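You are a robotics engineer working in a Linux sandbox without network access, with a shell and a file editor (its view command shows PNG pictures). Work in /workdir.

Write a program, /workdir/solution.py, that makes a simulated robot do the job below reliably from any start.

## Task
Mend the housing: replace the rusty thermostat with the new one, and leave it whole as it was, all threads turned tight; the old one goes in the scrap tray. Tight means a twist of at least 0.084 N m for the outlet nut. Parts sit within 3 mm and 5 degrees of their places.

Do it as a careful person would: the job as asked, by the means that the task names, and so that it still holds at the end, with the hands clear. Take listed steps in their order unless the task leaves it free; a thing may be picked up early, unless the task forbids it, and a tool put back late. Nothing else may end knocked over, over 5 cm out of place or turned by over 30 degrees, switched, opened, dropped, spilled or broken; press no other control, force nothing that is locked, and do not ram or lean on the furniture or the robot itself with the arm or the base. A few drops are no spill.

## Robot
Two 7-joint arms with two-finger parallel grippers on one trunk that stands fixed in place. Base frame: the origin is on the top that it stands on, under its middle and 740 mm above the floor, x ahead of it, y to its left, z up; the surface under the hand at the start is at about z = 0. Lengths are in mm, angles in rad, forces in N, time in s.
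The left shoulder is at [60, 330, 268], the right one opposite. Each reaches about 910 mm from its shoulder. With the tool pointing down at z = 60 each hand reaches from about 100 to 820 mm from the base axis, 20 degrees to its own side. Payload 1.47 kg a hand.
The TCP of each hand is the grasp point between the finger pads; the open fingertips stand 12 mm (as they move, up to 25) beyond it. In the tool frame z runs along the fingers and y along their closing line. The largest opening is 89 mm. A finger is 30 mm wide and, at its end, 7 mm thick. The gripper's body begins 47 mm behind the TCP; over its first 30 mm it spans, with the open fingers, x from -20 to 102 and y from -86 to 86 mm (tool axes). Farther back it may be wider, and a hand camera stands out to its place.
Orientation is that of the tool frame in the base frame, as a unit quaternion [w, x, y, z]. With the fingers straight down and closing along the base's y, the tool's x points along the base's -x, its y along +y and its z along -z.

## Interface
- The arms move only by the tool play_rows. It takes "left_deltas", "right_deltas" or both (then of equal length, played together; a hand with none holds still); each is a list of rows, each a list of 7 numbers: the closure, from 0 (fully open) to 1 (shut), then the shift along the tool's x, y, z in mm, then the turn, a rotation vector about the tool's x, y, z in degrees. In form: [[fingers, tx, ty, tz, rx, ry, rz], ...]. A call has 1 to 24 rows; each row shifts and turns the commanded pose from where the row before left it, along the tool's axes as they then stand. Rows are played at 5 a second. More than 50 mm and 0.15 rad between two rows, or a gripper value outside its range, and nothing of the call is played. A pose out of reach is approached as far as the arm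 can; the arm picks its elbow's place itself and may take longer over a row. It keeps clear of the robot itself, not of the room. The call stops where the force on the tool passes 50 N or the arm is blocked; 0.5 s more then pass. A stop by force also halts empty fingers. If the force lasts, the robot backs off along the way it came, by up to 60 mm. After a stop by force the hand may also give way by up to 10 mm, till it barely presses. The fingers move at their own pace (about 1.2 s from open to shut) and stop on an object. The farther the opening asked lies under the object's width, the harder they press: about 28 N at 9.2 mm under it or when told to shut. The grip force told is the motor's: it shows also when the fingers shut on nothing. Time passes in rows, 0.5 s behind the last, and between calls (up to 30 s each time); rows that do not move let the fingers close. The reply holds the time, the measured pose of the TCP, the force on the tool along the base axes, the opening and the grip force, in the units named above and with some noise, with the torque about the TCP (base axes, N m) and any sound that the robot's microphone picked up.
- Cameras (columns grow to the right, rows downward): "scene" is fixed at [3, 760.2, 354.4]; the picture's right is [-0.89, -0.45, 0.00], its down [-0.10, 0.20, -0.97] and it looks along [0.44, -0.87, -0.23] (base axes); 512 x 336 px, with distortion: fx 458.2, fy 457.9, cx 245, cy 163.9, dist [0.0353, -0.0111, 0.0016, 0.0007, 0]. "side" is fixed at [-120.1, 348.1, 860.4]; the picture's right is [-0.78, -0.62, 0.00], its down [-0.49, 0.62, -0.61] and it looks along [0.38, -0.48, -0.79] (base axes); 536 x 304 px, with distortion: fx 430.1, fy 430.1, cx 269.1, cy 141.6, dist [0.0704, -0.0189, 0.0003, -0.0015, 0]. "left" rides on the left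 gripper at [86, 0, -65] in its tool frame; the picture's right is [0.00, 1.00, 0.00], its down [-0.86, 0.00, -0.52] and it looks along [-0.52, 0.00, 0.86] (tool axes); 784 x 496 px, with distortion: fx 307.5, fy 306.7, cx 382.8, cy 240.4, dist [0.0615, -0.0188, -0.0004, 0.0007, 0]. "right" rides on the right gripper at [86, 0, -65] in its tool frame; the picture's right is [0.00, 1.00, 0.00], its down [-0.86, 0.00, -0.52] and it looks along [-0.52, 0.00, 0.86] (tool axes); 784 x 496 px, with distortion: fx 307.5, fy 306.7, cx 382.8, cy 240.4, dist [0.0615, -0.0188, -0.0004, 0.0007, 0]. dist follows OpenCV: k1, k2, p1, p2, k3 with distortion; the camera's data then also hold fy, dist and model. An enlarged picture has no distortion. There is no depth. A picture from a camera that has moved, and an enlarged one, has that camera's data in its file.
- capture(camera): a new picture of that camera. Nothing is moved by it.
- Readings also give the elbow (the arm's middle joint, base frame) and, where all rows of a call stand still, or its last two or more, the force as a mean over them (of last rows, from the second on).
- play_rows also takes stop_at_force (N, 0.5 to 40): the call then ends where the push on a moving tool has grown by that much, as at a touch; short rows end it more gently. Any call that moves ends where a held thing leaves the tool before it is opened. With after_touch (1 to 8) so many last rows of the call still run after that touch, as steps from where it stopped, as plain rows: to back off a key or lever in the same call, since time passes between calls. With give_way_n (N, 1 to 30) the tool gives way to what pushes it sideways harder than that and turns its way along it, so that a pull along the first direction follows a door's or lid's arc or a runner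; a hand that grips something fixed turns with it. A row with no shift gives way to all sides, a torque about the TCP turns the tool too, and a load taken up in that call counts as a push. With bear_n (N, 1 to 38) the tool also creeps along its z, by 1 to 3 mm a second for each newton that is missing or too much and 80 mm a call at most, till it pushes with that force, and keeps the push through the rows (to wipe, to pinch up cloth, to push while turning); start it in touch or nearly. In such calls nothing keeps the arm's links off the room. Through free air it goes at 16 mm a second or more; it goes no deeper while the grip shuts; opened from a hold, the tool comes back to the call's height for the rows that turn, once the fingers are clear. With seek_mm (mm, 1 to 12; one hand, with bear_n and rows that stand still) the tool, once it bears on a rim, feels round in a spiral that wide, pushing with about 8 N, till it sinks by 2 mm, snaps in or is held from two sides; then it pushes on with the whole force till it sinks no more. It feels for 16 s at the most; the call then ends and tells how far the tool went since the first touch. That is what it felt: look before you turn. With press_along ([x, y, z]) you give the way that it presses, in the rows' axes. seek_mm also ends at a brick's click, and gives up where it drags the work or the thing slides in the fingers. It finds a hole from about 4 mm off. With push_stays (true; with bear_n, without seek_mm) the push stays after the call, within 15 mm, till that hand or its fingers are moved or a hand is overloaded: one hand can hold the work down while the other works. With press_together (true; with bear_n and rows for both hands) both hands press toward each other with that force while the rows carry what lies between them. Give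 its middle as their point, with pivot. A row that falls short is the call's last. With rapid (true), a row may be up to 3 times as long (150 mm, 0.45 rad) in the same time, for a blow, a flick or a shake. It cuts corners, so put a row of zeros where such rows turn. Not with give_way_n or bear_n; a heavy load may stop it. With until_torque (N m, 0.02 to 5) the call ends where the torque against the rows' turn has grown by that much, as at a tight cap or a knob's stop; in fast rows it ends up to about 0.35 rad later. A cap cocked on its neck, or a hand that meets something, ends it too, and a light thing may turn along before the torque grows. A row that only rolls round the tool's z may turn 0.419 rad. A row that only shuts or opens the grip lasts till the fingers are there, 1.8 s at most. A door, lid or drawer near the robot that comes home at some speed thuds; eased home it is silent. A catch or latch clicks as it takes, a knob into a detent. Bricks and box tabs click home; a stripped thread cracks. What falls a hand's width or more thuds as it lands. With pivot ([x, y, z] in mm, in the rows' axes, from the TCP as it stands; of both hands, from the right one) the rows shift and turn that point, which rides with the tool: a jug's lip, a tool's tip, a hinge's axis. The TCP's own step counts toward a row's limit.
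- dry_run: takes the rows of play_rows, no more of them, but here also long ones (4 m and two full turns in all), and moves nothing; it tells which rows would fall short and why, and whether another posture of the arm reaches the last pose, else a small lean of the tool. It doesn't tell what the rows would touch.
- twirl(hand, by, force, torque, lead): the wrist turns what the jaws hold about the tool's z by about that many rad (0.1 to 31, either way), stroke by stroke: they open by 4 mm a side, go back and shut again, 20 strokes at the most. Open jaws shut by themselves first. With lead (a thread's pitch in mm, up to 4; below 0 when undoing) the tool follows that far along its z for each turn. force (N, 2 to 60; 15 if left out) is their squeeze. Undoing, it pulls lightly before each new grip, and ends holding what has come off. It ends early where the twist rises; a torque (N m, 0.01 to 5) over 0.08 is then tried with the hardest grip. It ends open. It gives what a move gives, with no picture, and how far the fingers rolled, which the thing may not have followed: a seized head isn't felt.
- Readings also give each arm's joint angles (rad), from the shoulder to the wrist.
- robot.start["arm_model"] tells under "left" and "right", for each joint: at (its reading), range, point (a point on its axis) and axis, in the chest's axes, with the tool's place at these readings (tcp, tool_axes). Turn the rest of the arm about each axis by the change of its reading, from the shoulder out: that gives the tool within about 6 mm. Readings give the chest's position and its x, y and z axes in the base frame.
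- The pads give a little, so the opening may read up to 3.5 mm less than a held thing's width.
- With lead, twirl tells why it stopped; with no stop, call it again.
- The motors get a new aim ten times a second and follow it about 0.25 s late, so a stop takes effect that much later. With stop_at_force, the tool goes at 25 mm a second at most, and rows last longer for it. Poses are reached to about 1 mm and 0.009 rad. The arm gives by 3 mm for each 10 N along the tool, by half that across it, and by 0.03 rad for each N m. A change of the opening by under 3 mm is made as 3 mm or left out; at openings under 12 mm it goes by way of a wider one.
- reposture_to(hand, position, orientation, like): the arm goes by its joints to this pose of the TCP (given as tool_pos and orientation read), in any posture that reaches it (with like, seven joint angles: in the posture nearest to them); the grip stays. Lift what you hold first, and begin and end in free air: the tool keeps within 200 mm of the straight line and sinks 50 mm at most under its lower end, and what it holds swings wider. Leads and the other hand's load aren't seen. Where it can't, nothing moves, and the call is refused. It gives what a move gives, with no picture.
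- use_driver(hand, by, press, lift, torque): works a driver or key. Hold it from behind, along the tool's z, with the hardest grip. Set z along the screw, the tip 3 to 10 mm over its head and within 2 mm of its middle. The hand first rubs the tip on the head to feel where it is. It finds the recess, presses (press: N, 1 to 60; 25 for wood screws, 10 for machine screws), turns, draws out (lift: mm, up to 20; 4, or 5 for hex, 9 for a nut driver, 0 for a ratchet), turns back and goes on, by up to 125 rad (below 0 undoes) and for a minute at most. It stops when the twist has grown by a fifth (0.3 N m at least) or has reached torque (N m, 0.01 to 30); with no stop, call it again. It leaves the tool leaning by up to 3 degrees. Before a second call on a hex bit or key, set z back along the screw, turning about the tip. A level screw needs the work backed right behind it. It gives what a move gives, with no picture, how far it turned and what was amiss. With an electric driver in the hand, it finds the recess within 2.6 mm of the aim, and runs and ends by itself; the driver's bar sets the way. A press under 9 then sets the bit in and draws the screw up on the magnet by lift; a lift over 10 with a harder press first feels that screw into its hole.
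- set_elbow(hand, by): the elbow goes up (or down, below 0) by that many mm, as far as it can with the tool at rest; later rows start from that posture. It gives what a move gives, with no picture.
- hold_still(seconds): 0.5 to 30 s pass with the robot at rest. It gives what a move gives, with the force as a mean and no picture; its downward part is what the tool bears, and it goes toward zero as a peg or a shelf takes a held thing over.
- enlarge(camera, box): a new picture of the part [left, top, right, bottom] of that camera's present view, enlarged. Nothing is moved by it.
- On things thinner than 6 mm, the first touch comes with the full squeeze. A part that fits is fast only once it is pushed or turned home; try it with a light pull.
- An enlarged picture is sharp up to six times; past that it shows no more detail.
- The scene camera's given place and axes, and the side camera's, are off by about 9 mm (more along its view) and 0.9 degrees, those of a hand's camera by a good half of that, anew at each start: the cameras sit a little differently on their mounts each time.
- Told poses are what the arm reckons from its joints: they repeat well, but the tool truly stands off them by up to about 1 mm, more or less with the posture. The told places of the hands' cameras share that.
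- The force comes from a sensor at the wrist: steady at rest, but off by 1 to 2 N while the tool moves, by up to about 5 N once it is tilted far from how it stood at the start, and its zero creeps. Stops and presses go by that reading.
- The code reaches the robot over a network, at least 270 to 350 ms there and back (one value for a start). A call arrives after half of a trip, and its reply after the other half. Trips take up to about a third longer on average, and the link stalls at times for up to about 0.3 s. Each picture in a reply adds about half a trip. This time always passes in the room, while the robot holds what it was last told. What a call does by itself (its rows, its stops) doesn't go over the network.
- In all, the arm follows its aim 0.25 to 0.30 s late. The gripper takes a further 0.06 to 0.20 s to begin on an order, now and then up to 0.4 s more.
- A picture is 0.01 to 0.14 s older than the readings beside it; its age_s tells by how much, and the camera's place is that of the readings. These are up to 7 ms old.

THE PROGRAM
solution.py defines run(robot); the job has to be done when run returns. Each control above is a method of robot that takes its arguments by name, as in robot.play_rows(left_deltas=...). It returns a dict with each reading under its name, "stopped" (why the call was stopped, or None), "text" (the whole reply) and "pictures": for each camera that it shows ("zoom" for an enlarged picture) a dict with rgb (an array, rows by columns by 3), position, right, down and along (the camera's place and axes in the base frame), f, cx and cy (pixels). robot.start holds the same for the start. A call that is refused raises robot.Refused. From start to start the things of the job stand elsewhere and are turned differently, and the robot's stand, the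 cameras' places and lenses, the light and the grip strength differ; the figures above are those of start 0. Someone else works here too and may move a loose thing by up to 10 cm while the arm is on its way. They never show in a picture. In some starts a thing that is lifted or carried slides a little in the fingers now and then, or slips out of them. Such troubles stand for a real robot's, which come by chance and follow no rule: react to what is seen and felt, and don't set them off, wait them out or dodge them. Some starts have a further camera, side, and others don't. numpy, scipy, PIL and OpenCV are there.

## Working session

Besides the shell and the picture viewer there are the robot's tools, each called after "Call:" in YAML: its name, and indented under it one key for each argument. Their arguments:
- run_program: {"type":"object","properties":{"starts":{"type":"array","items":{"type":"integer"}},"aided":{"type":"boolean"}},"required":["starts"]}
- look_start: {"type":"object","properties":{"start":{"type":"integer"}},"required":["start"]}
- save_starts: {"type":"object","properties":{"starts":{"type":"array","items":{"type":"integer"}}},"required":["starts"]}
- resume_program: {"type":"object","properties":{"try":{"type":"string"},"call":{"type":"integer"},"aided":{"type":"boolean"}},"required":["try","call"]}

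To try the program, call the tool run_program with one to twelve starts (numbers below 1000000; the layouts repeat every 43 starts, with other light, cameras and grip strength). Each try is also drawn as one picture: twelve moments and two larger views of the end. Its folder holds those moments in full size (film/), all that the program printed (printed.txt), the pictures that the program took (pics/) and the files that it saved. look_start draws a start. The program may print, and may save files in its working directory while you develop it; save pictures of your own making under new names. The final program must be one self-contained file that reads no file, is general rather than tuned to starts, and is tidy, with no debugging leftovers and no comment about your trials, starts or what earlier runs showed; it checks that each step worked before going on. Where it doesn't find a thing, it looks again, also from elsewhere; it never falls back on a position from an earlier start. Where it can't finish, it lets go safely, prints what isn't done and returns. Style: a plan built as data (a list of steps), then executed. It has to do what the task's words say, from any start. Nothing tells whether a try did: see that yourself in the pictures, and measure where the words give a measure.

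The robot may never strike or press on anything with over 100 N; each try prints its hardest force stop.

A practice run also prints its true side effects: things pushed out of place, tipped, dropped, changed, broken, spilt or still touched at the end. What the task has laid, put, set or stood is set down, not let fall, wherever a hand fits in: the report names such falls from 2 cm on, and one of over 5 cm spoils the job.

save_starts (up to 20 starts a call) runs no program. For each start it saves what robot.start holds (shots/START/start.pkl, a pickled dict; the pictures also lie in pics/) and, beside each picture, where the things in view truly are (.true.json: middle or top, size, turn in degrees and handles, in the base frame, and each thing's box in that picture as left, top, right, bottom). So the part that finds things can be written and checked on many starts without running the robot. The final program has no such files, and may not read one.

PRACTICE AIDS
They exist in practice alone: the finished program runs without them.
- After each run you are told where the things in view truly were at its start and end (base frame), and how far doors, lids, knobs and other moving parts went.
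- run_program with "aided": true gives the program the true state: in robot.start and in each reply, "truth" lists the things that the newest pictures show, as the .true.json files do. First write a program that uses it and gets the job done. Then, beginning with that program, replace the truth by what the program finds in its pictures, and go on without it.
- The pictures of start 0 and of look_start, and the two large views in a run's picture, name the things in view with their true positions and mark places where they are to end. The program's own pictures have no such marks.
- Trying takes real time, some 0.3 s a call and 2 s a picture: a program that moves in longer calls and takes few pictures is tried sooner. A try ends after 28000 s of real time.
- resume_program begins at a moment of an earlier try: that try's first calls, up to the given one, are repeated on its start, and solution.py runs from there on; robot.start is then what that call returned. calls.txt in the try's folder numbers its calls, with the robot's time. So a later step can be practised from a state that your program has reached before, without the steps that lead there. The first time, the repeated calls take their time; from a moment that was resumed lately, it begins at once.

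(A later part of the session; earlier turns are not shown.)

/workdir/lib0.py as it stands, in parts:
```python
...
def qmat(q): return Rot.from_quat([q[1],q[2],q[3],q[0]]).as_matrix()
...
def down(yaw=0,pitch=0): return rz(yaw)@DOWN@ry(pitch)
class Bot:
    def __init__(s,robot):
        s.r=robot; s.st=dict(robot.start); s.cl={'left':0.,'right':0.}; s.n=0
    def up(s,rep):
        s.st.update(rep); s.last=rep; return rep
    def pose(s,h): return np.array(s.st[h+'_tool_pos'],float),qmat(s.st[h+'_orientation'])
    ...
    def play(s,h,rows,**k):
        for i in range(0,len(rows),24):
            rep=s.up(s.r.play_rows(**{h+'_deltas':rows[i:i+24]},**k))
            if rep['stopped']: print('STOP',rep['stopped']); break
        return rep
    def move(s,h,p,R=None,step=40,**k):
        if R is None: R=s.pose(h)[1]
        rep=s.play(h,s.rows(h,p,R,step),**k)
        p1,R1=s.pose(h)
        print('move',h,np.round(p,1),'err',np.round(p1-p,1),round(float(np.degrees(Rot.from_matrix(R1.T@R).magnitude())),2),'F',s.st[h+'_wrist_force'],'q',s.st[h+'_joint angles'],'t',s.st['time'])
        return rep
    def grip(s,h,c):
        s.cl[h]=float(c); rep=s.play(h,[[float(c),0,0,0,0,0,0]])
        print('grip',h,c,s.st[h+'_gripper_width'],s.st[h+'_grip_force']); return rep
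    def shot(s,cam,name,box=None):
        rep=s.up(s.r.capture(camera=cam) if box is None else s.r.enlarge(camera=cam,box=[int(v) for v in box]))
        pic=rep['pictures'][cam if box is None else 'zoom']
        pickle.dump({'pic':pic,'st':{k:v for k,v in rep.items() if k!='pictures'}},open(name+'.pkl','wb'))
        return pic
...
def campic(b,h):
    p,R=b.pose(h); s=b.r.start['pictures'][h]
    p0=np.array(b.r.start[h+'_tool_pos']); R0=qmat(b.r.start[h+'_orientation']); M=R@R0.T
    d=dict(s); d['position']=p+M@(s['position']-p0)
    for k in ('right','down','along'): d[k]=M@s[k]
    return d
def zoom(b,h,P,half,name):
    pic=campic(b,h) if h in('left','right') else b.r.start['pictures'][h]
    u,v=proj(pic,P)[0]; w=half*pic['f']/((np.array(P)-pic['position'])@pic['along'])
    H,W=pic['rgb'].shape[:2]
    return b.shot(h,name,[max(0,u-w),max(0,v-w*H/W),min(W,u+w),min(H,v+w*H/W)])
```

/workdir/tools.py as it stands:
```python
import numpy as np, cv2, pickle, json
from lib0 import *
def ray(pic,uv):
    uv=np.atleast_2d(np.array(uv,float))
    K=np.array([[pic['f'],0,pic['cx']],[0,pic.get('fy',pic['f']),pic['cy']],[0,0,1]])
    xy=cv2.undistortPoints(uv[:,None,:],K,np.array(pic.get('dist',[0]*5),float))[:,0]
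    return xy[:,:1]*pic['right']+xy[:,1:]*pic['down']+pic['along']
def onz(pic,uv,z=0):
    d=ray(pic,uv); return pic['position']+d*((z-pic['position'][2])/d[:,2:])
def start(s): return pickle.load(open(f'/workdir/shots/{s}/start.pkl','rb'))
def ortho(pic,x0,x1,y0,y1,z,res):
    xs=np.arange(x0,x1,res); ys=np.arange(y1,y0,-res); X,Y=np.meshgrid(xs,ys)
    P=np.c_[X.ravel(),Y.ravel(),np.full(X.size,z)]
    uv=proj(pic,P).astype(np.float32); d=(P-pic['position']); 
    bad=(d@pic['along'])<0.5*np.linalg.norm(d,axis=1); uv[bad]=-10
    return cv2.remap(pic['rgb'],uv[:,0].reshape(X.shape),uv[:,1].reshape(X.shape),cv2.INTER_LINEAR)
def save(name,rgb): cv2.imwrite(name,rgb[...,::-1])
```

View /tmp/o.png

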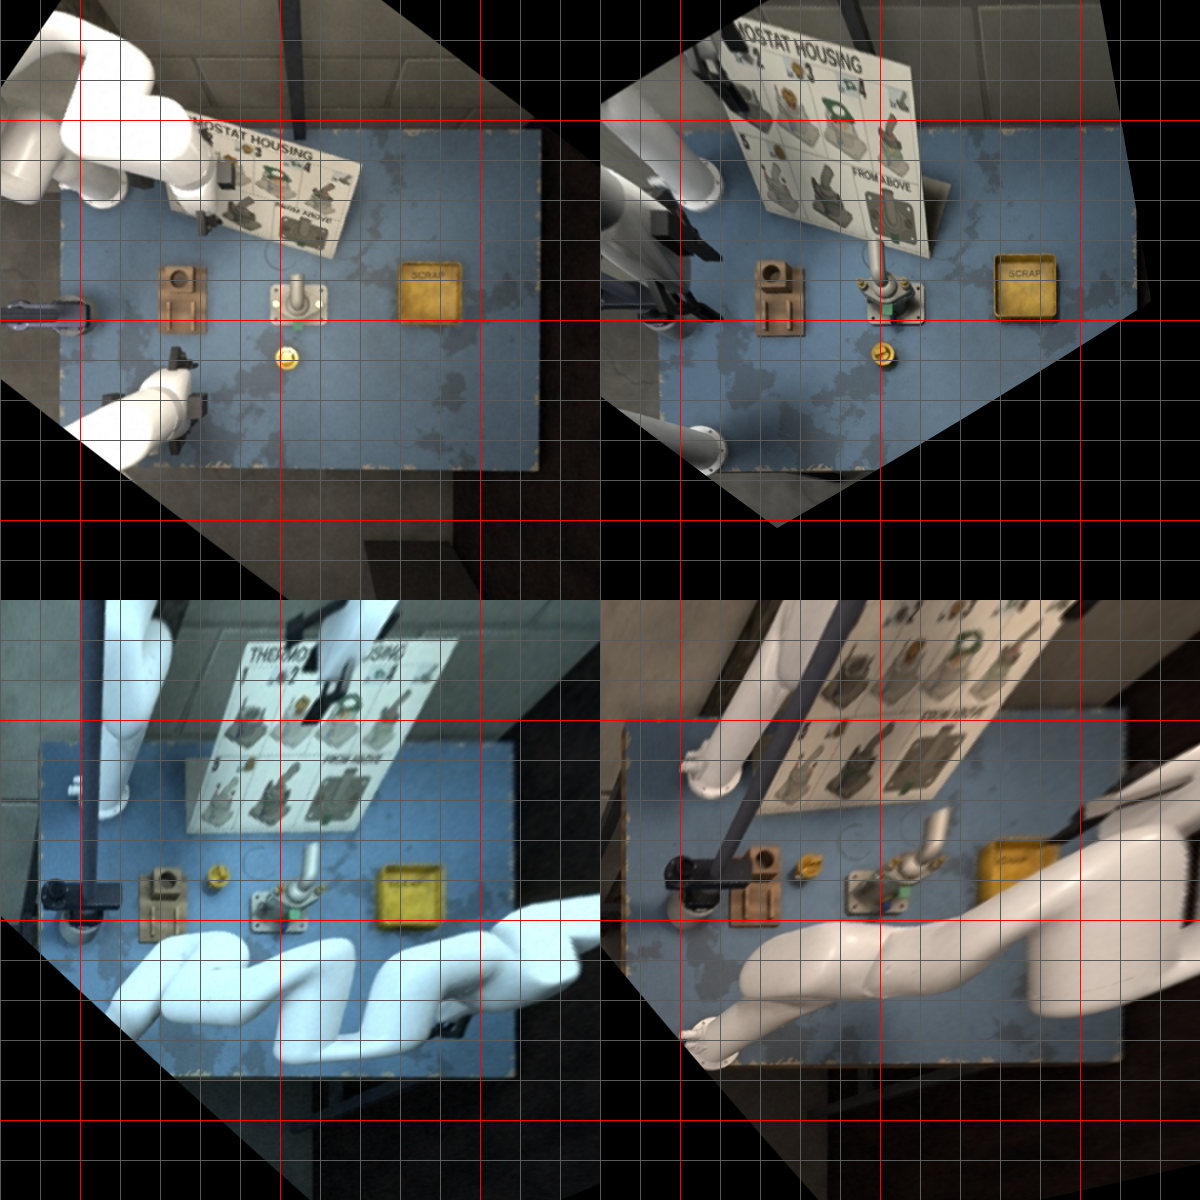

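```bash
cd /workdir; python3 - <<'E'
s=open('lib0.py').read()
s=s.replace("""            if rep['stopped']: print('STOP',rep['stopped']); break""","""            if rep['stopped']:
                print('STOP',rep['stopped'])
                if 'blocked' in rep['stopped'] or not k: raise RuntimeError(rep['text'])
                break""")
open('lib0.py','w').write(s)
E
cat > solution.py <<'E'
import sys; sys.path.insert(0,'/workdir')
from lib0 import *
def run(robot):
    b=Bot(robot); h='left'
    zoom(b,'scene',[235,50,75],110,'s1')
    b.move('right',[520,-300,400])
    b.move(h,[300,200,300],down(90))
    b.move(h,[260,-80,300],down(90))
    b.move(h,[235,-110,130],down(90,-40))
    b.shot(h,'b0')
    zoom(b,h,[240,50,75],120,'b1')
    zoom(b,h,[230,1,85],35,'b2')
    b.move(h,[260,-80,300],down(90))
    b.move(h,[280,250,250],down(180))
    b.move(h,[280,270,200],down(250))
    b.move(h,[300,260,70],down(250,-35))
    b.shot(h,'b3')
    zoom(b,h,[312,175,21],45,'b4')
    zoom(b,h,[240,50,75],120,'b5')
    b.move(h,[280,270,200],down(250))
    b.move(h,[280,270,200],down(150))
    b.move(h,[380,300,200],down(90))
    for c in [0,0.2,0.4,0.6,0.7,0.85,1.0]:
        b.grip(h,c)
        b.move(h,[380,300,35],down(90,0))
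        b.move(h,[380,300,5],down(90,0),step=2,stop_at_force=4)
        b.up(robot.hold_still(seconds=0.6)); print('TIP',b.pose(h)[0],b.st[h+'_wrist_force'],b.st[h+'_gripper_width'])
        b.move(h,[380,300,45],down(90,0))
        b.shot(h,f'f{int(c*100)}')
E
```

```text
(no output)
```

Call:
run_program:
  starts: [0]
  aided: true

```text
start 0: the program ran to its end; ended at 90 s after 60 calls; force stops 0; side effects: none; picture: runs/005_start0/film.png
truly, at the start (base frame, mm): new thermostat middle [312.0, 175.0, 21.0], turned -51.0 degrees; outlet gasket middle [218.0, 50.0, 64.0], turned -90.0 degrees; water outlet middle [246.0, 50.0, 102.0], turned -90.0 degrees; outlet nut middle [230.0, 99.0, 90.0], turned -90.0 degrees; outlet nut middle [230.0, 1.0, 90.0], turned -90.0 degrees; scrap tray top [260.0, -270.0, 4.0], turned -90.0 degrees; thermostat leaflet middle [511.0, 109.0, 133.0], turned -94.0 degrees; thermostat housing middle [226.0, 50.0, 49.0], turned -90.0 degrees; spares board middle [240.0, 340.0, 17.0], turned -90.0 degrees; scrap tray middle [260.0, -270.0, 15.0], turned -90.0 degrees
truly, at the end (base frame, mm): new thermostat middle [312.0, 175.0, 21.0], turned -51.0 degrees; outlet gasket middle [218.0, 50.0, 64.0], turned -90.0 degrees; water outlet middle [246.0, 50.0, 102.0], turned -90.0 degrees; outlet nut middle [230.0, 99.0, 90.0], turned -90.0 degrees; outlet nut middle [230.0, 1.0, 90.0], turned -90.0 degrees; scrap tray top [260.0, -270.0, 4.0], turned -90.0 degrees; spares board middle [240.0, 340.0, 17.0], turned -90.0 degrees; thermostat leaflet middle [512.0, 109.0, 133.0], turned -94.0 degrees; thermostat housing middle [226.0, 50.0, 49.0], turned -90.0 degrees
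6 36.0 0.1
move left [380 300  35] err [0.  0.2 0.8] 0.53 F [-0.6, 0.3, -0.2] q [0.389, -0.061, -0.304, 2.779, -0.061, 0.426, -1.422] t 59.9
STOP stopped in row 8 (left hand): the force on the tool changed by as much as was asked; the commanded pose now lies on the row's line, as far along as the tool got
move left [380 300   5] err [ 0.8  0.6 19.6] 0.53 F [-0.1, 0.2, -0.3] q [0.393, -0.014, -0.302, 2.779, -0.028, 0.377, -1.449] t 62.4
TIP [380.6 300.7  24.6] [0.0, 0.1, -0.2] 36.0
move left [380 300  45] err [-0.7 -0.1  0. ] 0.3 F [-0.4, 0.0, 0.0] q [0.38, -0.103, -0.302, 2.784, -0.068, 0.454, -1.433] t 64.9
grip left 0.7 26.8 0.0
move left [380 300  35] err [0.1 0.  0. ] 0.3 F [-0.2, 0.1, -0.7] q [0.387, -0.059, -0.304, 2.784, -0.042, 0.412, -1.452] t 68.0
STOP stopped in row 7 (left hand): the force on the tool changed by as much as was asked; the commanded pose now lies on the row's line, as far along as the tool got
move left [380 300   5] err [-0.5 -0.5 20.2] 0.4 F [-0.4, 0.3, 0.1] q [0.394, -0.017, -0.302, 2.78, -0.002, 0.38, -1.482] t 70.2
TIP [379.5 299.5  25.2] [-0.2, 0.2, 0.1] 26.8
move left [380 300  45] err [-0.1  0.7 -0.1] 0.53 F [-0.3, 0.1, -0.4] q [0.379, -0.099, -0.298, 2.779, -0.082, 0.459, -1.41] t 72.7
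grip left 0.85 12.7 0.0
move left [380 300  35] err [ 0.4 -1.   0.2] 0.3 F [-0.2, 0.3, 0.1] q [0.389, -0.061, -0.302, 2.782, -0.044, 0.414, -1.449] t 75.8
STOP stopped in row 8 (left hand): the force on the tool changed by as much as was asked; the commanded pose now lies on the row's line, as far along as the tool got
move left [380 300   5] err [ 0.3 -0.4 20.1] 0.2 F [-0.3, 0.0, -0.2] q [0.393, -0.019, -0.302, 2.782, -0.009, 0.375, -1.475] t 78.2
TIP [380.2 299.6  25.1] [-0.3, 0.0, -0.1] 12.7
move left [380 300  45] err [0.  1.1 0.2] 0.49 F [-0.5, -0.2, -0.5] q [0.377, -0.099, -0.297, 2.775, -0.077, 0.466, -1.415] t 80.7
grip left 1.0 0.0 22.5
move left [380 300  35] err [ 0.1 -1.1  0. ] 0.2 F [-0.4, -0.2, -0.3] q [0.387, -0.058, -0.3, 2.779, -0.037, 0.421, -1.452] t 83.8
STOP stopped in row 8 (left hand): the force on the tool changed by as much as was asked; the commanded pose now lies on the row's line, as far along as the tool got
move left [380 300   5] err [ 0.9 -0.4 19.4] 0.23 F [-0.2, 0.2, -0.2] q [0.391, -0.012, -0.3, 2.779, -0.005, 0.375, -1.477] t 86.2
TIP [380.7 299.7  24.4] [-0.3, 0.2, 0.1] 0.0
move left [380 300  45] err [-1.   0.   0.1] 0.3 F [-0.4, 0.3, -0.4] q [0.377, -0.105, -0.297, 2.786, -0.075, 0.454, -1.424] t 88.9
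```

```bash
cd /workdir; grep -E "^(move|TIP)" runs/005_start0/printed.txt | head -24 | cut -c1-220; ls runs/005_start0/pics | grep png; python3 -c "
from tools import *
L=lambda n:cv2.resize(pickle.load(open(f'runs/005_start0/{n}.pkl','rb'))['pic']['rgb'],(784,500))
save('/tmp/o.png',np.vstack([np.hstack([L(a),L(b)]) for a,b in (('s1','b1'),('b2','b4'),('b5','f85'))]))"
```

```text
move right [ 520 -300  400] err [ 0.7  0.1 -0.2] 0.16 F [0.1, 0.4, -0.3] q [0.881, -0.037, -0.796, 1.576, -0.024, 1.593, -3.056] t 2.5
move left [300 200 300] err [-0.2  0.6  0.6] 0.32 F [-0.3, 0.6, -0.1] q [0.384, -0.728, 0.08, 2.447, 0.051, 1.417, -1.134] t 6.2
move left [260 -80 300] err [-0.7 -0.8 -0.1] 0.4 F [-0.2, -0.1, 0.1] q [0.515, -0.087, 0.578, 1.915, 0.052, 1.307, -0.496] t 8.7
move left [ 235 -110  130] err [ 0.5 -0.4 -0.3] 0.13 F [-1.2, -1.2, -1.0] q [0.916, 0.761, 0.546, 1.36, -0.443, 1.827, -0.052] t 10.8
move left [260 -80 300] err [0.7 1.3 0.1] 0.37 F [0.1, 0.3, 0.0] q [0.475, -0.106, 0.609, 1.93, 0.059, 1.293, -0.506] t 14.4
move left [280 250 250] err [-2.2 -0.3 -0.4] 0.54 F [-0.4, -0.1, -0.3] q [0.049, -0.909, 0.22, 2.667, 0.182, 1.382, 0.154] t 17.9
move left [280 270 200] err [1.1 0.3 0.5] 0.43 F [0.0, -0.2, -0.4] q [-0.291, -0.997, 0.473, 2.794, 0.4, 1.311, 1.091] t 20.9
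move left [300 260  70] err [ 0.2  0.2 -0.3] 0.22 F [1.2, 0.4, 1.5] q [-0.333, -0.195, 0.213, 2.805, 0.717, 0.983, 0.541] t 22.8
move left [280 270 200] err [-0.9 -0.3  0.6] 0.44 F [-0.3, 0.2, -0.2] q [-0.283, -1.007, 0.468, 2.8, 0.4, 1.314, 1.103] t 26.2
move left [280 270 200] err [ 1.1 -0.3  0.3] 0.44 F [-0.7, 0.1, 0.0] q [0.171, -0.894, 0.08, 2.815, 0.07, 1.222, -0.333] t 29.9
move left [380 300 200] err [-0.3  0.1  0. ] 0.34 F [-0.6, 0.2, -0.5] q [0.358, -0.497, -0.243, 2.576, -0.134, 1.056, -1.356] t 32.6
move left [380 300  35] err [-0.1  0.3 -0.5] 0.11 F [-0.3, 0.1, -0.3] q [0.394, -0.056, -0.311, 2.779, -0.047, 0.419, -1.442] t 35.5
move left [380 300   5] err [ 0.6  0.2 24.7] 0.11 F [-0.4, -0.1, 0.0] q [0.396, -0.037, -0.309, 2.78, -0.035, 0.394, -1.45] t 37.4
TIP [380.6 300.2  29.7] [-0.4, 0.0, -0.3] 88.8
move left [380 300  45] err [-0.4 -0.5  0.4] 0.11 F [-0.2, -0.1, -0.4] q [0.387, -0.103, -0.305, 2.78, -0.075, 0.459, -1.421] t 39.9
move left [380 300  35] err [-0.5  0.7  0.7] 0.2 F [-0.3, 0.3, -0.3] q [0.393, -0.063, -0.311, 2.784, -0.047, 0.417, -1.45] t 43.0
move left [380 300   5] err [-0.1  0.4 13.6] 0.4 F [-1.5, 0.4, 1.3] q [0.401, 0.01, -0.307, 2.779, 0.023, 0.356, -1.501] t 46.0
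TIP [380.  300.4  18.6] [-1.6, 0.2, 1.1] 70.9
move left [380 300  45] err [-0.5 -0.2  0. ] 0.46 F [-0.4, 0.2, -0.1] q [0.387, -0.103, -0.307, 2.784, -0.072, 0.452, -1.421] t 48.6
move left [380 300  35] err [-0.6  0.5  0.2] 0.3 F [-0.2, 0.0, -0.2] q [0.393, -0.063, -0.312, 2.786, -0.047, 0.414, -1.449] t 51.7
move left [380 300   5] err [ 0.5  0.  17.6] 0.23 F [-0.5, -0.1, 0.5] q [0.4, -0.007, -0.307, 2.784, -0.005, 0.363, -1.477] t 54.3
TIP [380.5 300.1  22.6] [-0.2, -0.2, 0.2] 52.8
move left [380 300  45] err [-0.7 -0.2 -0.2] 0.28 F [-0.2, 0.0, -0.4] q [0.387, -0.099, -0.309, 2.777, -0.056, 0.463, -1.442] t 56.8
move left [380 300  35] err [0.  0.2 0.8] 0.53 F [-0.6, 0.3, -0.2] q [0.389, -0.061, -0.304, 2.779, -0.061, 0.426, -1.422] t 59.9
000_left.png
000_right.png
000_scene.png
000_side.png
001_zoom.png
007_left.png
008_zoom.png
010_zoom.png
016_left.png
018_zoom.png
019_zoom.png
030_left.png
038_left.png
045_left.png
052_left.png
060_left.png
067_left.png
075_left.png
```

View /tmp/o.png

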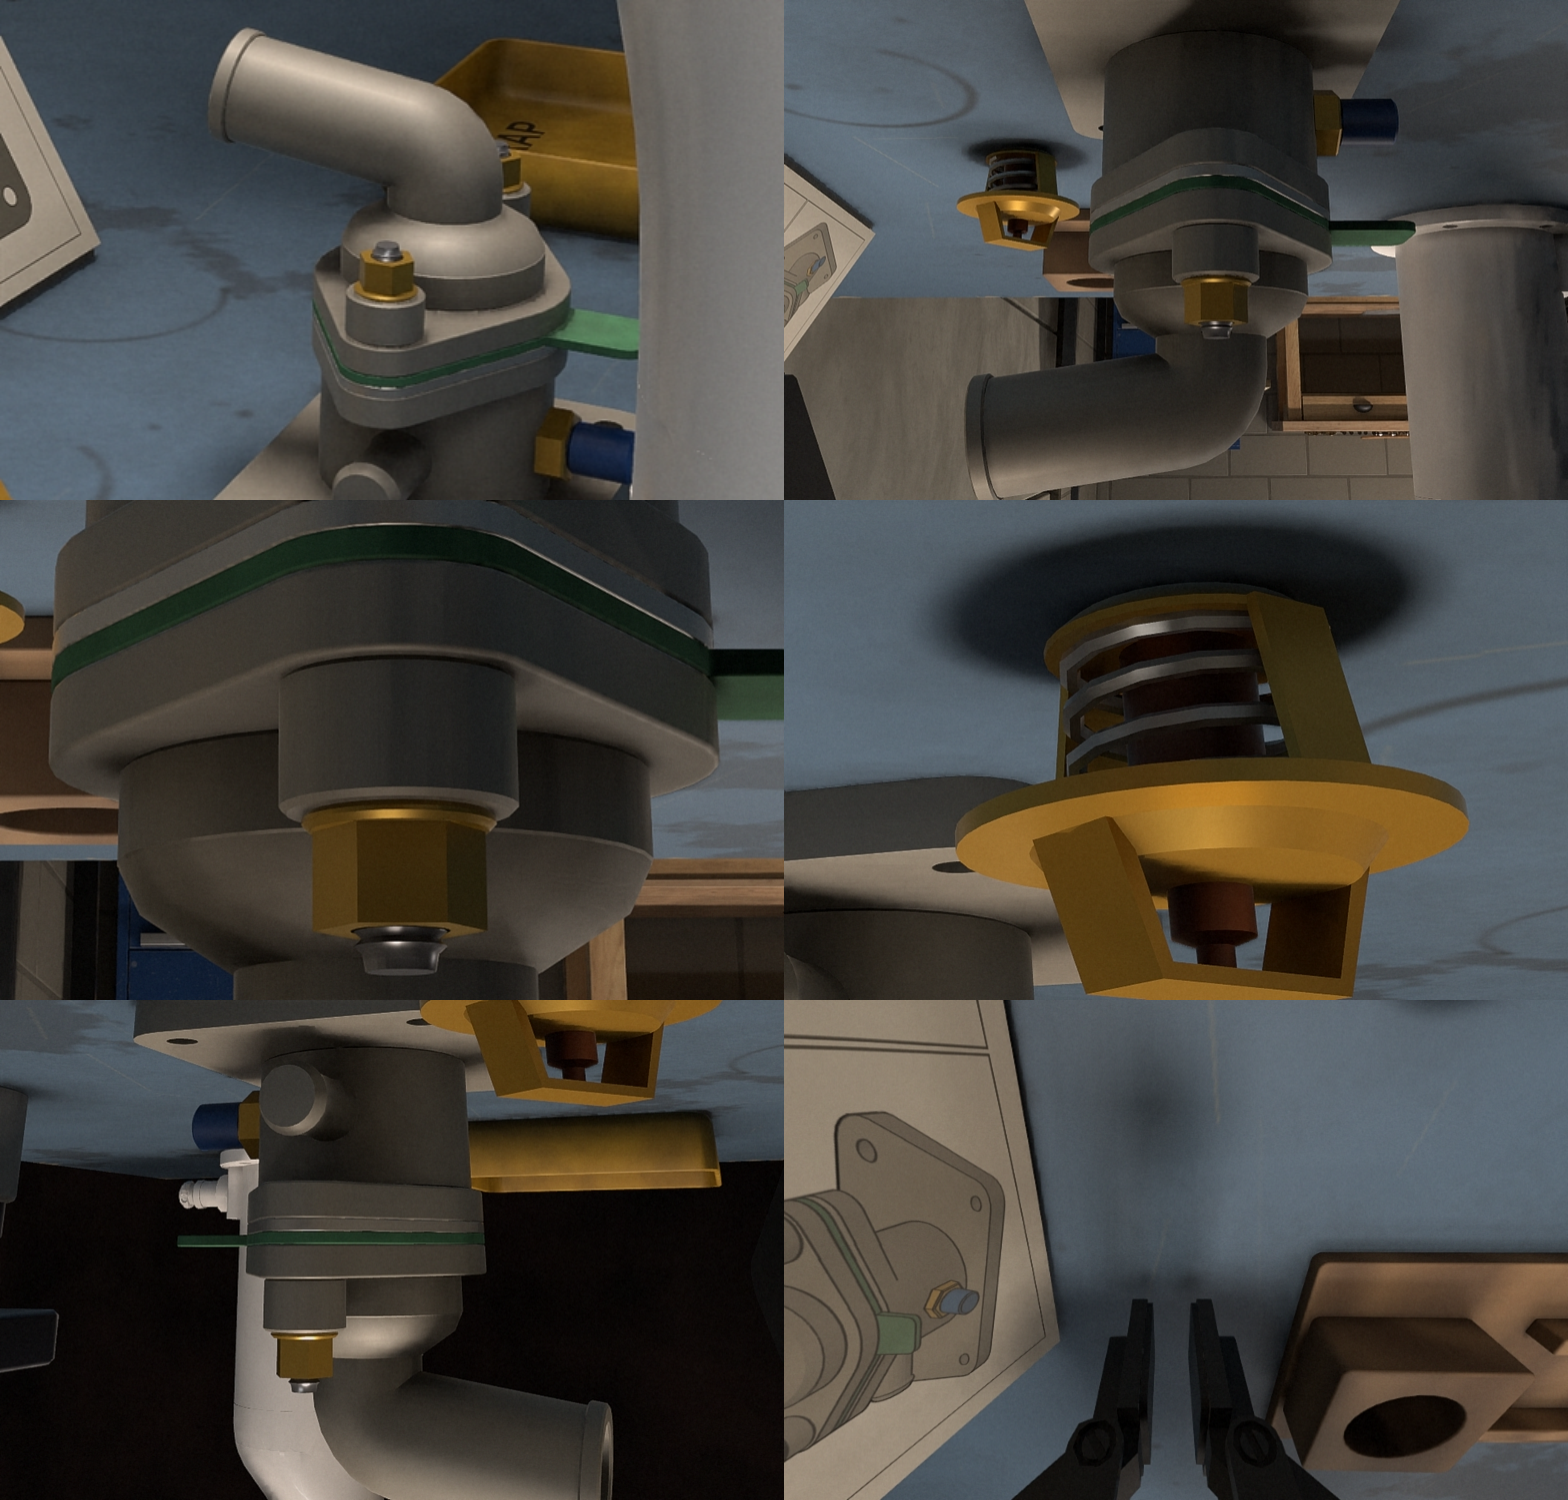

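```bash
cd /workdir; cat >> lib0.py <<'E'
def brief(rep,h):
    keep=[l for l in rep['text'].split('\n') if not l.startswith(('left_','right_','chest'))]
    print('  ',h,rep[h+'_tool_pos'],'yaw',round(yawof(qmat(rep[h+'_orientation'])),1),'F',rep[h+'_wrist_force'],'T',rep[h+'_wrist_torque'],'w',rep[h+'_gripper_width'],rep[h+'_grip_force'],'|',' | '.join(keep))
def yawof(R): return float(np.degrees(np.arctan2(-R[0,1],R[1,1])))
def truth(b,*names):
    for t in b.last.get('truth',[]):
        if 'centre' in t and any(n in t['name'] for n in names): print('   TRUE',t['name'],t['centre'],t['yaw'],t['tilt'],t['size'])
def cl(w): return 1-w/88.8
E
cat > solution.py <<'E'
import sys; sys.path.insert(0,'/workdir')
from lib0 import *
def run(robot):
    b=Bot(robot); h='left'
    b.move('right',[520,-300,400])
    b.move(h,[300,200,300],down(0))
    b.move(h,[230,99,200],down(0))
    b.grip(h,cl(26))
    b.move(h,[230,99,130],down(0))
    b.shot(h,'n0')
    b.move(h,[230,99,111.5],down(0),step=4,stop_at_force=6)
    b.shot(h,'n1')
    b.grip(h,cl(8)); brief(b.last,h)
    b.shot(h,'n2')
    for i in range(5):
        rep=b.up(robot.twirl(hand=h,by=-20,force=20,lead=-1.25)); brief(rep,h)
        b.shot(h,f'n3{i}'); truth(b,'nut','housing')
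        if rep[h+'_grip_force']>5: break
    print(rep['text'])
E
```

```text
(no output)
```

Call:
run_program:
  starts: [0]
  aided: true

```text
start 0: the program ran to its end; ended at 184 s after 16 calls; force stops 0; side effects: stat nut is still touched; picture: runs/006_start0/film.png
truly, at the start (base frame, mm): new thermostat middle [312.0, 175.0, 21.0], turned -51.0 degrees; outlet gasket middle [218.0, 50.0, 64.0], turned -90.0 degrees; water outlet middle [246.0, 50.0, 102.0], turned -90.0 degrees; outlet nut middle [230.0, 99.0, 90.0], turned -90.0 degrees; outlet nut middle [230.0, 1.0, 90.0], turned -90.0 degrees; scrap tray top [260.0, -270.0, 4.0], turned -90.0 degrees; thermostat leaflet middle [511.0, 109.0, 133.0], turned -94.0 degrees; thermostat housing middle [226.0, 50.0, 49.0], turned -90.0 degrees; spares board middle [240.0, 340.0, 17.0], turned -90.0 degrees; scrap tray middle [260.0, -270.0, 15.0], turned -90.0 degrees
truly, at the end (base frame, mm): new thermostat middle [312.0, 175.0, 21.0], turned -51.0 degrees; outlet gasket middle [217.0, 50.0, 64.0], turned -90.0 degrees; water outlet middle [245.0, 50.0, 102.0], turned -90.0 degrees; outlet nut middle [229.0, 99.0, 103.0], turned 60.0 degrees; outlet nut middle [230.0, 1.0, 90.0], turned -89.0 degrees; scrap tray top [260.0, -270.0, 4.0], turned -90.0 degrees; thermostat housing middle [225.0, 50.0, 49.0], turned -90.0 degrees; spares board middle [240.0, 340.0, 17.0], turned -90.0 degrees; thermostat leaflet middle [511.0, 109.0, 133.0], turned -94.0 degrees; scrap tray middle [260.0, -270.0, 15.0], turned -90.0 degrees
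5, 0.106, 2.674, 0.066, 1.094, -2.264] t 5.3
grip left 0.7072072072072072 26.0 0.1
move left [230  99 130] err [-0.4  0.6  0.4] 0.2 F [-0.2, -0.2, -0.1] q [0.829, -0.506, 0.113, 2.81, 0.075, 0.838, -2.264] t 8.8
move left [230.   99.  111.5] err [ 0.  -0.7 -0.6] 0.49 F [-0.2, -0.1, -0.3] q [0.827, -0.447, 0.12, 2.834, 0.075, 0.756, -2.253] t 11.2
grip left 0.9099099099099099 13.3 16.3
   left [229.8, 98.8, 111.0] yaw 0.5 F [-0.4, 0.3, -0.2] T [0.02, -0.04, 0.01] w 13.3 16.3 | time: 13.8 | left joints allow a turn about the tool's z of: [1.745, -6.109]
   left [229.6, 99.3, 113.9] yaw -49.5 F [-0.3, -0.2, -0.2] T [0.02, -0.05, 0.01] w 21.2 0.2 | time: 79.0 | fingers rolled: -17.977 | strokes: 6
   TRUE outlet nut [229.0, 99.0, 94.0] -140.0 0 [13.0, 15.0, 10.0]
   TRUE outlet nut [230.0, 1.0, 90.0] -90.0 0 [13.0, 15.0, 10.0]
   TRUE thermostat housing [226.0, 50.0, 49.0] -90.0 0 [140.0, 108.0, 98.0]
   left [229.0, 99.3, 116.5] yaw -29.4 F [-0.4, 0.4, -0.7] T [-0.07, -0.06, 0.01] w 21.2 0.0 | time: 151.9 | fingers rolled: -16.057 | strokes: 6
   TRUE outlet nut [229.0, 99.0, 97.0] 60.0 0 [13.0, 15.0, 10.0]
   TRUE outlet nut [230.0, 1.0, 90.0] -89.0 0 [13.0, 15.0, 10.0]
   TRUE thermostat housing [225.0, 50.0, 49.0] -90.0 0 [140.0, 108.0, 98.0]
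   left [228.9, 99.5, 122.9] yaw -29.4 F [-0.3, 0.3, -0.8] T [-0.06, -0.04, 0.01] w 13.3 28.5 | time: 183.2 | fingers rolled: -6.283 | strokes: 3 | stopped: it has come off its thread and is still held
   TRUE outlet nut [229.0, 99.0, 103.0] 60.0 1 [13.0, 15.0, 10.0]
   TRUE outlet nut [230.0, 1.0, 90.0] -89.0 0 [13.0, 15.0, 10.0]
   TRUE thermostat housing [225.0, 50.0, 49.0] -90.0 0 [140.0, 108.0, 98.0]
time: 183.2
left_tool_pos: [228.9, 99.5, 122.9]
left_orientation: [0.003, 0.254, 0.967, -0.001]
left_wrist_force: [-0.3, 0.3, -0.8]
left_wrist_torque: [-0.06, -0.04, 0.01]
left_gripper_width: 13.3
left_grip_force: 28.5
left_joint angles: [-0.016, -0.826, 0.986, 2.775, 0.778, 1.054, 2.962]
left_elbow: [-135.0, 283.0, 487.9]
right_tool_pos: [520.1, -299.4, 400.2]
right_orientation: [0.0, 0.001, 1.0, 0.0]
right_wrist_force: [-0.5, -0.2, 0.1]
right_wrist_torque: [0.03, -0.07, -0.02]
right_gripper_width: 88.8
right_grip_force: 0.1
right_joint angles: [0.88, -0.04, -0.789, 1.578, -0.028, 1.592, -3.051]
right_elbow: [105.1, -334.0, 561.9]
chest position: [-0.1, -0.1, 268.1]
chest axes: [[1.0, 0.0, 0.0], [0.0, 1.0, 0.0], [0.0, 0.0, 1.0]]
fingers rolled: -6.283
strokes: 3
stopped: it has come off its thread and is still held
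```

```bash
cd /workdir; cat runs/006_start0/calls.txt; cat > mont.py <<'E'
import sys
from tools import *
d=sys.argv[1]; names=sys.argv[3:]; nc=int(sys.argv[2])
def L(n):
    crop=None
    if ':' in n: n,c=n.split(':'); crop=[int(v) for v in c.split(',')]
    im=pickle.load(open(f'{d}/{n}.pkl','rb'))['pic']['rgb']
    if crop: im=im[crop[1]:crop[3],crop[0]:crop[2]]
    W=1568//max(nc,2); H=W*496//784
    im=cv2.resize(im,(W,H),interpolation=cv2.INTER_CUBIC).copy(); cv2.putText(im,n,(5,18),0,0.6,(255,255,0),1); return im
ims=[L(n) for n in names]
while len(ims)%nc: ims.append(ims[0]*0)
save('/tmp/o.png',np.vstack([np.hstack(ims[i:i+nc]) for i in range(0,len(ims),nc)]))
E
python3 mont.py runs/006_start0 2 n0 n1 n2:234,180,534,370 n32:234,180,534,370
```

```text
1 2.0 s play_rows
2 3.6 s play_rows
3 5.3 s play_rows
4 7.4 s play_rows
5 8.8 s play_rows
6 9.2 s capture
7 11.2 s play_rows
8 11.6 s capture
9 13.8 s play_rows
10 14.1 s capture
11 79.0 s twirl
12 79.3 s capture
13 151.9 s twirl
14 152.3 s capture
15 183.2 s twirl
16 183.5 s capture
```

View /tmp/o.png

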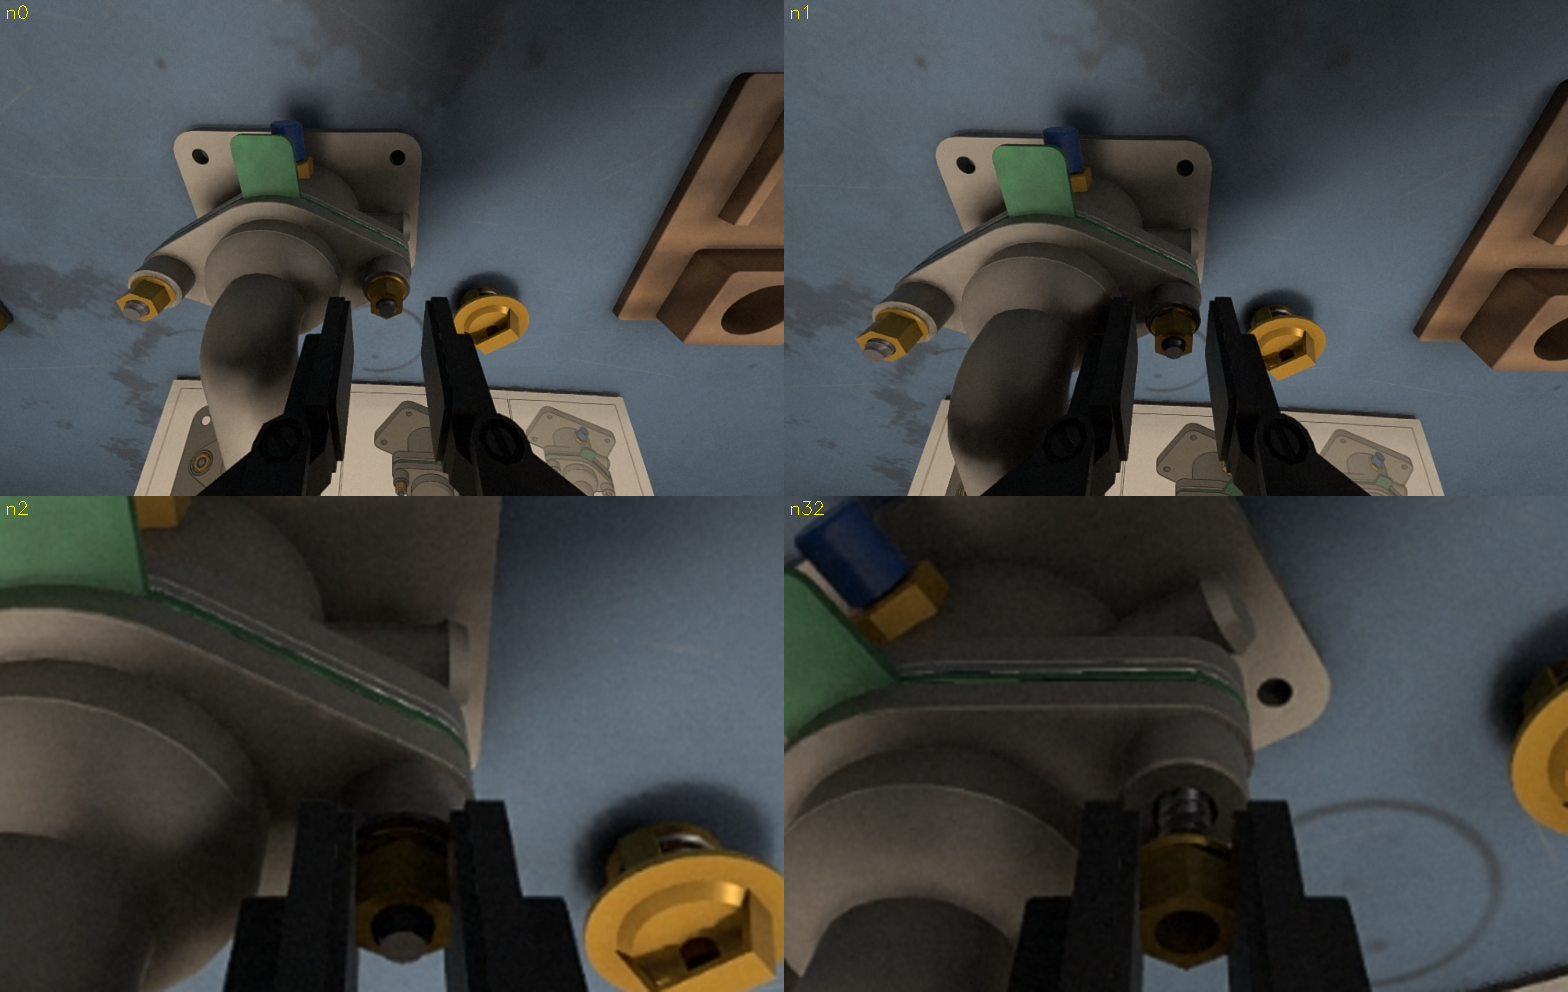

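```bash
cd /workdir; python3 - <<'E'
s=open('lib0.py').read()
s=s.replace("s.cl={'left':0.,'right':0.}; s.n=0","s.cl={'left':0.,'right':0.}; s.n=0; s.cams={}")
s=s.replace("""    p,R=b.pose(h); s=b.r.start['pictures'][h]
    p0=np.array(b.r.start[h+'_tool_pos']); R0=qmat(b.r.start[h+'_orientation']); M=R@R0.T""","""    if h not in b.cams: b.cams[h]=b.up(b.r.capture(camera=h))
    p,R=b.pose(h); s=b.cams[h]['pictures'][h]
    p0=np.array(b.cams[h][h+'_tool_pos']); R0=qmat(b.cams[h][h+'_orientation']); M=R@R0.T""")
s+='''
def turn(b,h,dyaw,p=None):
    n=int(abs(dyaw)//120)+1; p0,R0=b.pose(h); p=p0 if p is None else np.array(p,float)
    y0=yawof(R0)
    for i in range(n): b.move(h,p0+(p-p0)*(i+1)/n,down(y0+dyaw*(i+1)/n))
'''
open('lib0.py','w').write(s)
E
cat > solution.py <<'E'
import sys; sys.path.insert(0,'/workdir')
from lib0 import *
def setdown(b,h,xy,z,w):
    b.move(h,[*xy,z+6]); b.move(h,[*xy,z-4],step=1,stop_at_force=3); brief(b.last,h)
    b.grip(h,cl(w))
def run(robot):
    b=Bot(robot); h='left'; b.cl[h]=1.0
    p,R=b.pose(h); b.move(h,p+[0,0,60])
    turn(b,h,-150.6)
    b.move(h,[260,-90,183],down(180))
    setdown(b,h,[260,-90],26.5,26)
    b.move(h,[260,-90,60]); b.shot(h,'c0'); truth(b,'nut')
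    b.move(h,[260,-90,183])
    b.move(h,[230,1,183]); b.move(h,[230,1,130]); b.shot(h,'c1')
    b.move(h,[230,1,111.5],step=4,stop_at_force=6)
    for i in range(4):
        rep=b.up(robot.twirl(hand=h,by=-31,force=20,lead=-1.7)); brief(rep,h)
        if rep[h+'_grip_force']>5: break
    b.cl[h]=1.0
    p,R=b.pose(h); b.move(h,p+[0,0,60]); b.shot(h,'c2'); truth(b,'nut','housing')
    print(b.st[h+'_joint angles'])
E
```

```text
(no output)
```

Call:
resume_program:
  try: "runs/006_start0"
  call: 15
  aided: true

```text
start 0: the program ran to its end; ended at 391 s after 19 calls; force stops 0; side effects: stat nut is still touched; picture: runs/007_start0/film.png
truly, at the start (base frame, mm): new thermostat middle [312.0, 175.0, 21.0], turned -51.0 degrees; outlet gasket middle [218.0, 50.0, 64.0], turned -90.0 degrees; water outlet middle [246.0, 50.0, 102.0], turned -90.0 degrees; outlet nut middle [230.0, 99.0, 90.0], turned -90.0 degrees; outlet nut middle [230.0, 1.0, 90.0], turned -90.0 degrees; scrap tray top [260.0, -270.0, 4.0], turned -90.0 degrees; thermostat leaflet middle [511.0, 109.0, 133.0], turned -94.0 degrees; thermostat housing middle [226.0, 50.0, 49.0], turned -90.0 degrees; spares board middle [240.0, 340.0, 17.0], turned -90.0 degrees; scrap tray middle [260.0, -270.0, 15.0], turned -90.0 degrees
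truly, at the end (base frame, mm): new thermostat middle [312.0, 175.0, 21.0], turned -51.0 degrees; outlet gasket middle [217.0, 51.0, 64.0], turned -90.0 degrees; water outlet middle [245.0, 51.0, 102.0], turned -90.0 degrees; outlet nut middle [260.0, -89.0, 5.0], turned -90.0 degrees; outlet nut middle [229.0, 3.0, 163.0], turned 50.0 degrees; scrap tray top [260.0, -270.0, 4.0], turned -90.0 degrees; thermostat housing middle [225.0, 51.0, 49.0], turned -90.0 degrees; thermostat leaflet middle [511.0, 109.0, 133.0], turned -94.0 degrees; scrap tray middle [260.0, -270.0, 15.0], turned -90.0 degrees; spares board middle [240.0, 340.0, 17.0], turned -90.0 degrees
55] t 192.7
move left [260.  -90.   32.5] err [-0.3  1.6  0.5] 0.0 F [-0.6, 0.5, -0.4] q [0.538, 0.38, 0.576, 2.258, -0.375, 0.59, 1.395] t 194.4
STOP stopped in row 10 (left hand): the force on the tool changed by as much as was asked; the commanded pose now lies on the row's line, as far along as the tool got
move left [260.  -90.   22.5] err [-0.1  0.8  2.8] 0.16 F [-0.4, 0.1, -0.2] q [0.552, 0.403, 0.56, 2.255, -0.396, 0.574, 1.408] t 197.2
   left [259.9, -89.2, 25.3] yaw 179.9 F [-0.4, 0.1, -0.2] T [-0.05, -0.08, 0.02] w 12.7 28.0 | time: 197.2 | left joints allow a turn about the tool's z of: [4.887, -2.618] | stopped in row 10 (left hand): the force on the tool changed by as much as was asked; the commanded pose now lies on the row's line, as far along as the tool got
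grip left 0.7072072072072072 26.4 0.0
move left [260 -90  60] err [ 0.1  0.3 -0.8] 0.11 F [-0.4, 0.1, -0.7] q [0.508, 0.314, 0.618, 2.253, -0.305, 0.649, 1.344] t 199.7
   TRUE outlet nut [260.0, -89.0, 5.0] -90.0 0 [13.0, 15.0, 10.0]
   TRUE outlet nut [230.0, 1.0, 90.0] -89.0 0 [13.0, 15.0, 10.0]
move left [260 -90 183] err [ 0.2 -0.4  0.8] 0.11 F [-0.5, 0.0, -0.8] q [0.433, 0.042, 0.702, 2.136, -0.037, 0.969, 1.152] t 201.9
move left [230   1 183] err [ 0.1 -0.5  0.5] 0.16 F [-0.1, 0.0, -0.5] q [0.457, -0.344, 0.607, 2.461, 0.234, 0.974, 0.902] t 203.4
move left [230   1 130] err [-0.2  0.1  0.2] 0.38 F [-0.4, 0.1, -0.2] q [0.436, -0.232, 0.658, 2.541, 0.195, 0.794, 0.941] t 204.7
move left [230.    1.  111.5] err [-0.5  1.  -0.6] 0.0 F [-0.6, 0.1, -0.2] q [0.428, -0.183, 0.675, 2.567, 0.171, 0.723, 0.962] t 207.1
   left [229.9, 2.0, 115.0] yaw -40.0 F [0.0, -0.1, -0.4] T [0.01, -0.01, 0.0] w 21.2 0.0 | time: 272.9 | fingers rolled: -15.01 | strokes: 6
   left [229.8, 2.6, 118.7] yaw -39.7 F [-0.3, -0.2, -0.2] T [0.02, -0.04, 0.01] w 21.2 0.1 | time: 345.6 | fingers rolled: -15.708 | strokes: 6
   left [229.6, 2.5, 125.8] yaw -40.0 F [-0.5, -0.2, -0.4] T [0.03, -0.07, 0.01] w 12.7 27.3 | time: 388.6 | fingers rolled: -9.425 | strokes: 4 | stopped: it has come off its thread and is still held
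move left [229.6   2.5 185.8] err [-0.1  0.7 -0.5] 0.11 F [-0.3, -0.2, -0.7] q [-0.18, -0.752, 1.114, 2.426, 0.724, 1.204, 2.943] t 389.9
   TRUE outlet nut [260.0, -89.0, 5.0] -90.0 0 [13.0, 15.0, 10.0]
   TRUE outlet nut [229.0, 3.0, 163.0] 50.0 1 [13.0, 15.0, 10.0]
   TRUE thermostat housing [225.0, 51.0, 49.0] -90.0 0 [140.0, 108.0, 98.0]
[-0.18, -0.752, 1.114, 2.426, 0.724, 1.204, 2.943]
```

```bash
cd /workdir; cut -c1-250 runs/007*/printed.txt; tail -3 runs/007*/calls.txt
```

```text
move left [228.9  99.5 182.9] err [0.3 0.5 0.3] 0.0 F [-0.5, 0.0, -0.7] q [-0.051, -0.96, 0.86, 2.67, 0.702, 1.293, 2.943] t 184.5
move left [229.2 100.  183.2] err [-0.1 -0.3  0.2] 0.39 F [-0.3, 0.3, -0.4] q [0.216, -0.764, 0.66, 2.69, 0.483, 1.148, 1.833] t 187.6
move left [229.2 100.  183.2] err [ 0.1 -0.2  0.1] 0.18 F [-0.2, -0.1, -0.5] q [0.504, -0.661, 0.407, 2.709, 0.281, 1.068, 0.693] t 190.7
move left [260 -90 183] err [-1.  -1.1 -0.8] 0.34 F [-0.4, 0.0, -0.4] q [0.422, 0.047, 0.714, 2.138, -0.038, 0.967, 1.155] t 192.7
move left [260.  -90.   32.5] err [-0.3  1.6  0.5] 0.0 F [-0.6, 0.5, -0.4] q [0.538, 0.38, 0.576, 2.258, -0.375, 0.59, 1.395] t 194.4
STOP stopped in row 10 (left hand): the force on the tool changed by as much as was asked; the commanded pose now lies on the row's line, as far along as the tool got
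move left [260.  -90.   22.5] err [-0.1  0.8  2.8] 0.16 F [-0.4, 0.1, -0.2] q [0.552, 0.403, 0.56, 2.255, -0.396, 0.574, 1.408] t 197.2
   left [259.9, -89.2, 25.3] yaw 179.9 F [-0.4, 0.1, -0.2] T [-0.05, -0.08, 0.02] w 12.7 28.0 | time: 197.2 | left joints allow a turn about the tool's z of: [4.887, -2.618] | stopped in row 10 (left hand): the force on the tool changed by as much as
grip left 0.7072072072072072 26.4 0.0
move left [260 -90  60] err [ 0.1  0.3 -0.8] 0.11 F [-0.4, 0.1, -0.7] q [0.508, 0.314, 0.618, 2.253, -0.305, 0.649, 1.344] t 199.7
   TRUE outlet nut [260.0, -89.0, 5.0] -90.0 0 [13.0, 15.0, 10.0]
   TRUE outlet nut [230.0, 1.0, 90.0] -89.0 0 [13.0, 15.0, 10.0]
move left [260 -90 183] err [ 0.2 -0.4  0.8] 0.11 F [-0.5, 0.0, -0.8] q [0.433, 0.042, 0.702, 2.136, -0.037, 0.969, 1.152] t 201.9
move left [230   1 183] err [ 0.1 -0.5  0.5] 0.16 F [-0.1, 0.0, -0.5] q [0.457, -0.344, 0.607, 2.461, 0.234, 0.974, 0.902] t 203.4
move left [230   1 130] err [-0.2  0.1  0.2] 0.38 F [-0.4, 0.1, -0.2] q [0.436, -0.232, 0.658, 2.541, 0.195, 0.794, 0.941] t 204.7
move left [230.    1.  111.5] err [-0.5  1.  -0.6] 0.0 F [-0.6, 0.1, -0.2] q [0.428, -0.183, 0.675, 2.567, 0.171, 0.723, 0.962] t 207.1
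   left [229.9, 2.0, 115.0] yaw -40.0 F [0.0, -0.1, -0.4] T [0.01, -0.01, 0.0] w 21.2 0.0 | time: 272.9 | fingers rolled: -15.01 | strokes: 6
   left [229.8, 2.6, 118.7] yaw -39.7 F [-0.3, -0.2, -0.2] T [0.02, -0.04, 0.01] w 21.2 0.1 | time: 345.6 | fingers rolled: -15.708 | strokes: 6
   left [229.6, 2.5, 125.8] yaw -40.0 F [-0.5, -0.2, -0.4] T [0.03, -0.07, 0.01] w 12.7 27.3 | time: 388.6 | fingers rolled: -9.425 | strokes: 4 | stopped: it has come off its thread and is still held
move left [229.6   2.5 185.8] err [-0.1  0.7 -0.5] 0.11 F [-0.3, -0.2, -0.7] q [-0.18, -0.752, 1.114, 2.426, 0.724, 1.204, 2.943] t 389.9
   TRUE outlet nut [260.0, -89.0, 5.0] -90.0 0 [13.0, 15.0, 10.0]
   TRUE outlet nut [229.0, 3.0, 163.0] 50.0 1 [13.0, 15.0, 10.0]
   TRUE thermostat housing [225.0, 51.0, 49.0] -90.0 0 [140.0, 108.0, 98.0]
[-0.18, -0.752, 1.114, 2.426, 0.724, 1.204, 2.943]
32 388.6 s twirl
33 389.9 s play_rows
34 390.2 s capture
```

```bash
cd /workdir; cat > solution.py <<'E'
import sys,time,os; sys.path.insert(0,'/workdir')
from lib0 import *
def run(robot):
    b=Bot(robot); h='right'; t0=time.time(); print('T0',t0, os.getpid(), os.cpu_count())
    for name,rows,k in [('plain',[[0.7,0,0,0,0,0,24]]*10,{}),('back',[[0.7,0,0,0,0,0,-24]]*10,{}),('rapid',[[0.7,0,0,0,0,0,60]]*4,{'rapid':True}),('rapidb',[[0.7,0,0,0,0,0,-40]]*6,{'rapid':True}),('lead',[[0.7,0,0,0.08,0,0,24]]*10,{}),('lead',[[0.7,0,0,-0.08,0,0,-24]]*10,{})]:
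        try:
            rep=b.up(robot.play_rows(right_deltas=rows,**k)); print(name,round(time.time()-t0,1),rep['right_joint angles']); brief(rep,h)
        except robot.Refused as e: print(name,'REF',e)
    print(round(time.time()-t0,1)); b.up(robot.hold_still(seconds=5)); print(round(time.time()-t0,1),b.st['time'])
    robot.capture(camera='right'); print(round(time.time()-t0,1))
    robot.enlarge(camera='right',box=[100,100,300,226]); print(round(time.time()-t0,1)); print('T1',time.time())
E
```

```text
(no output)
```

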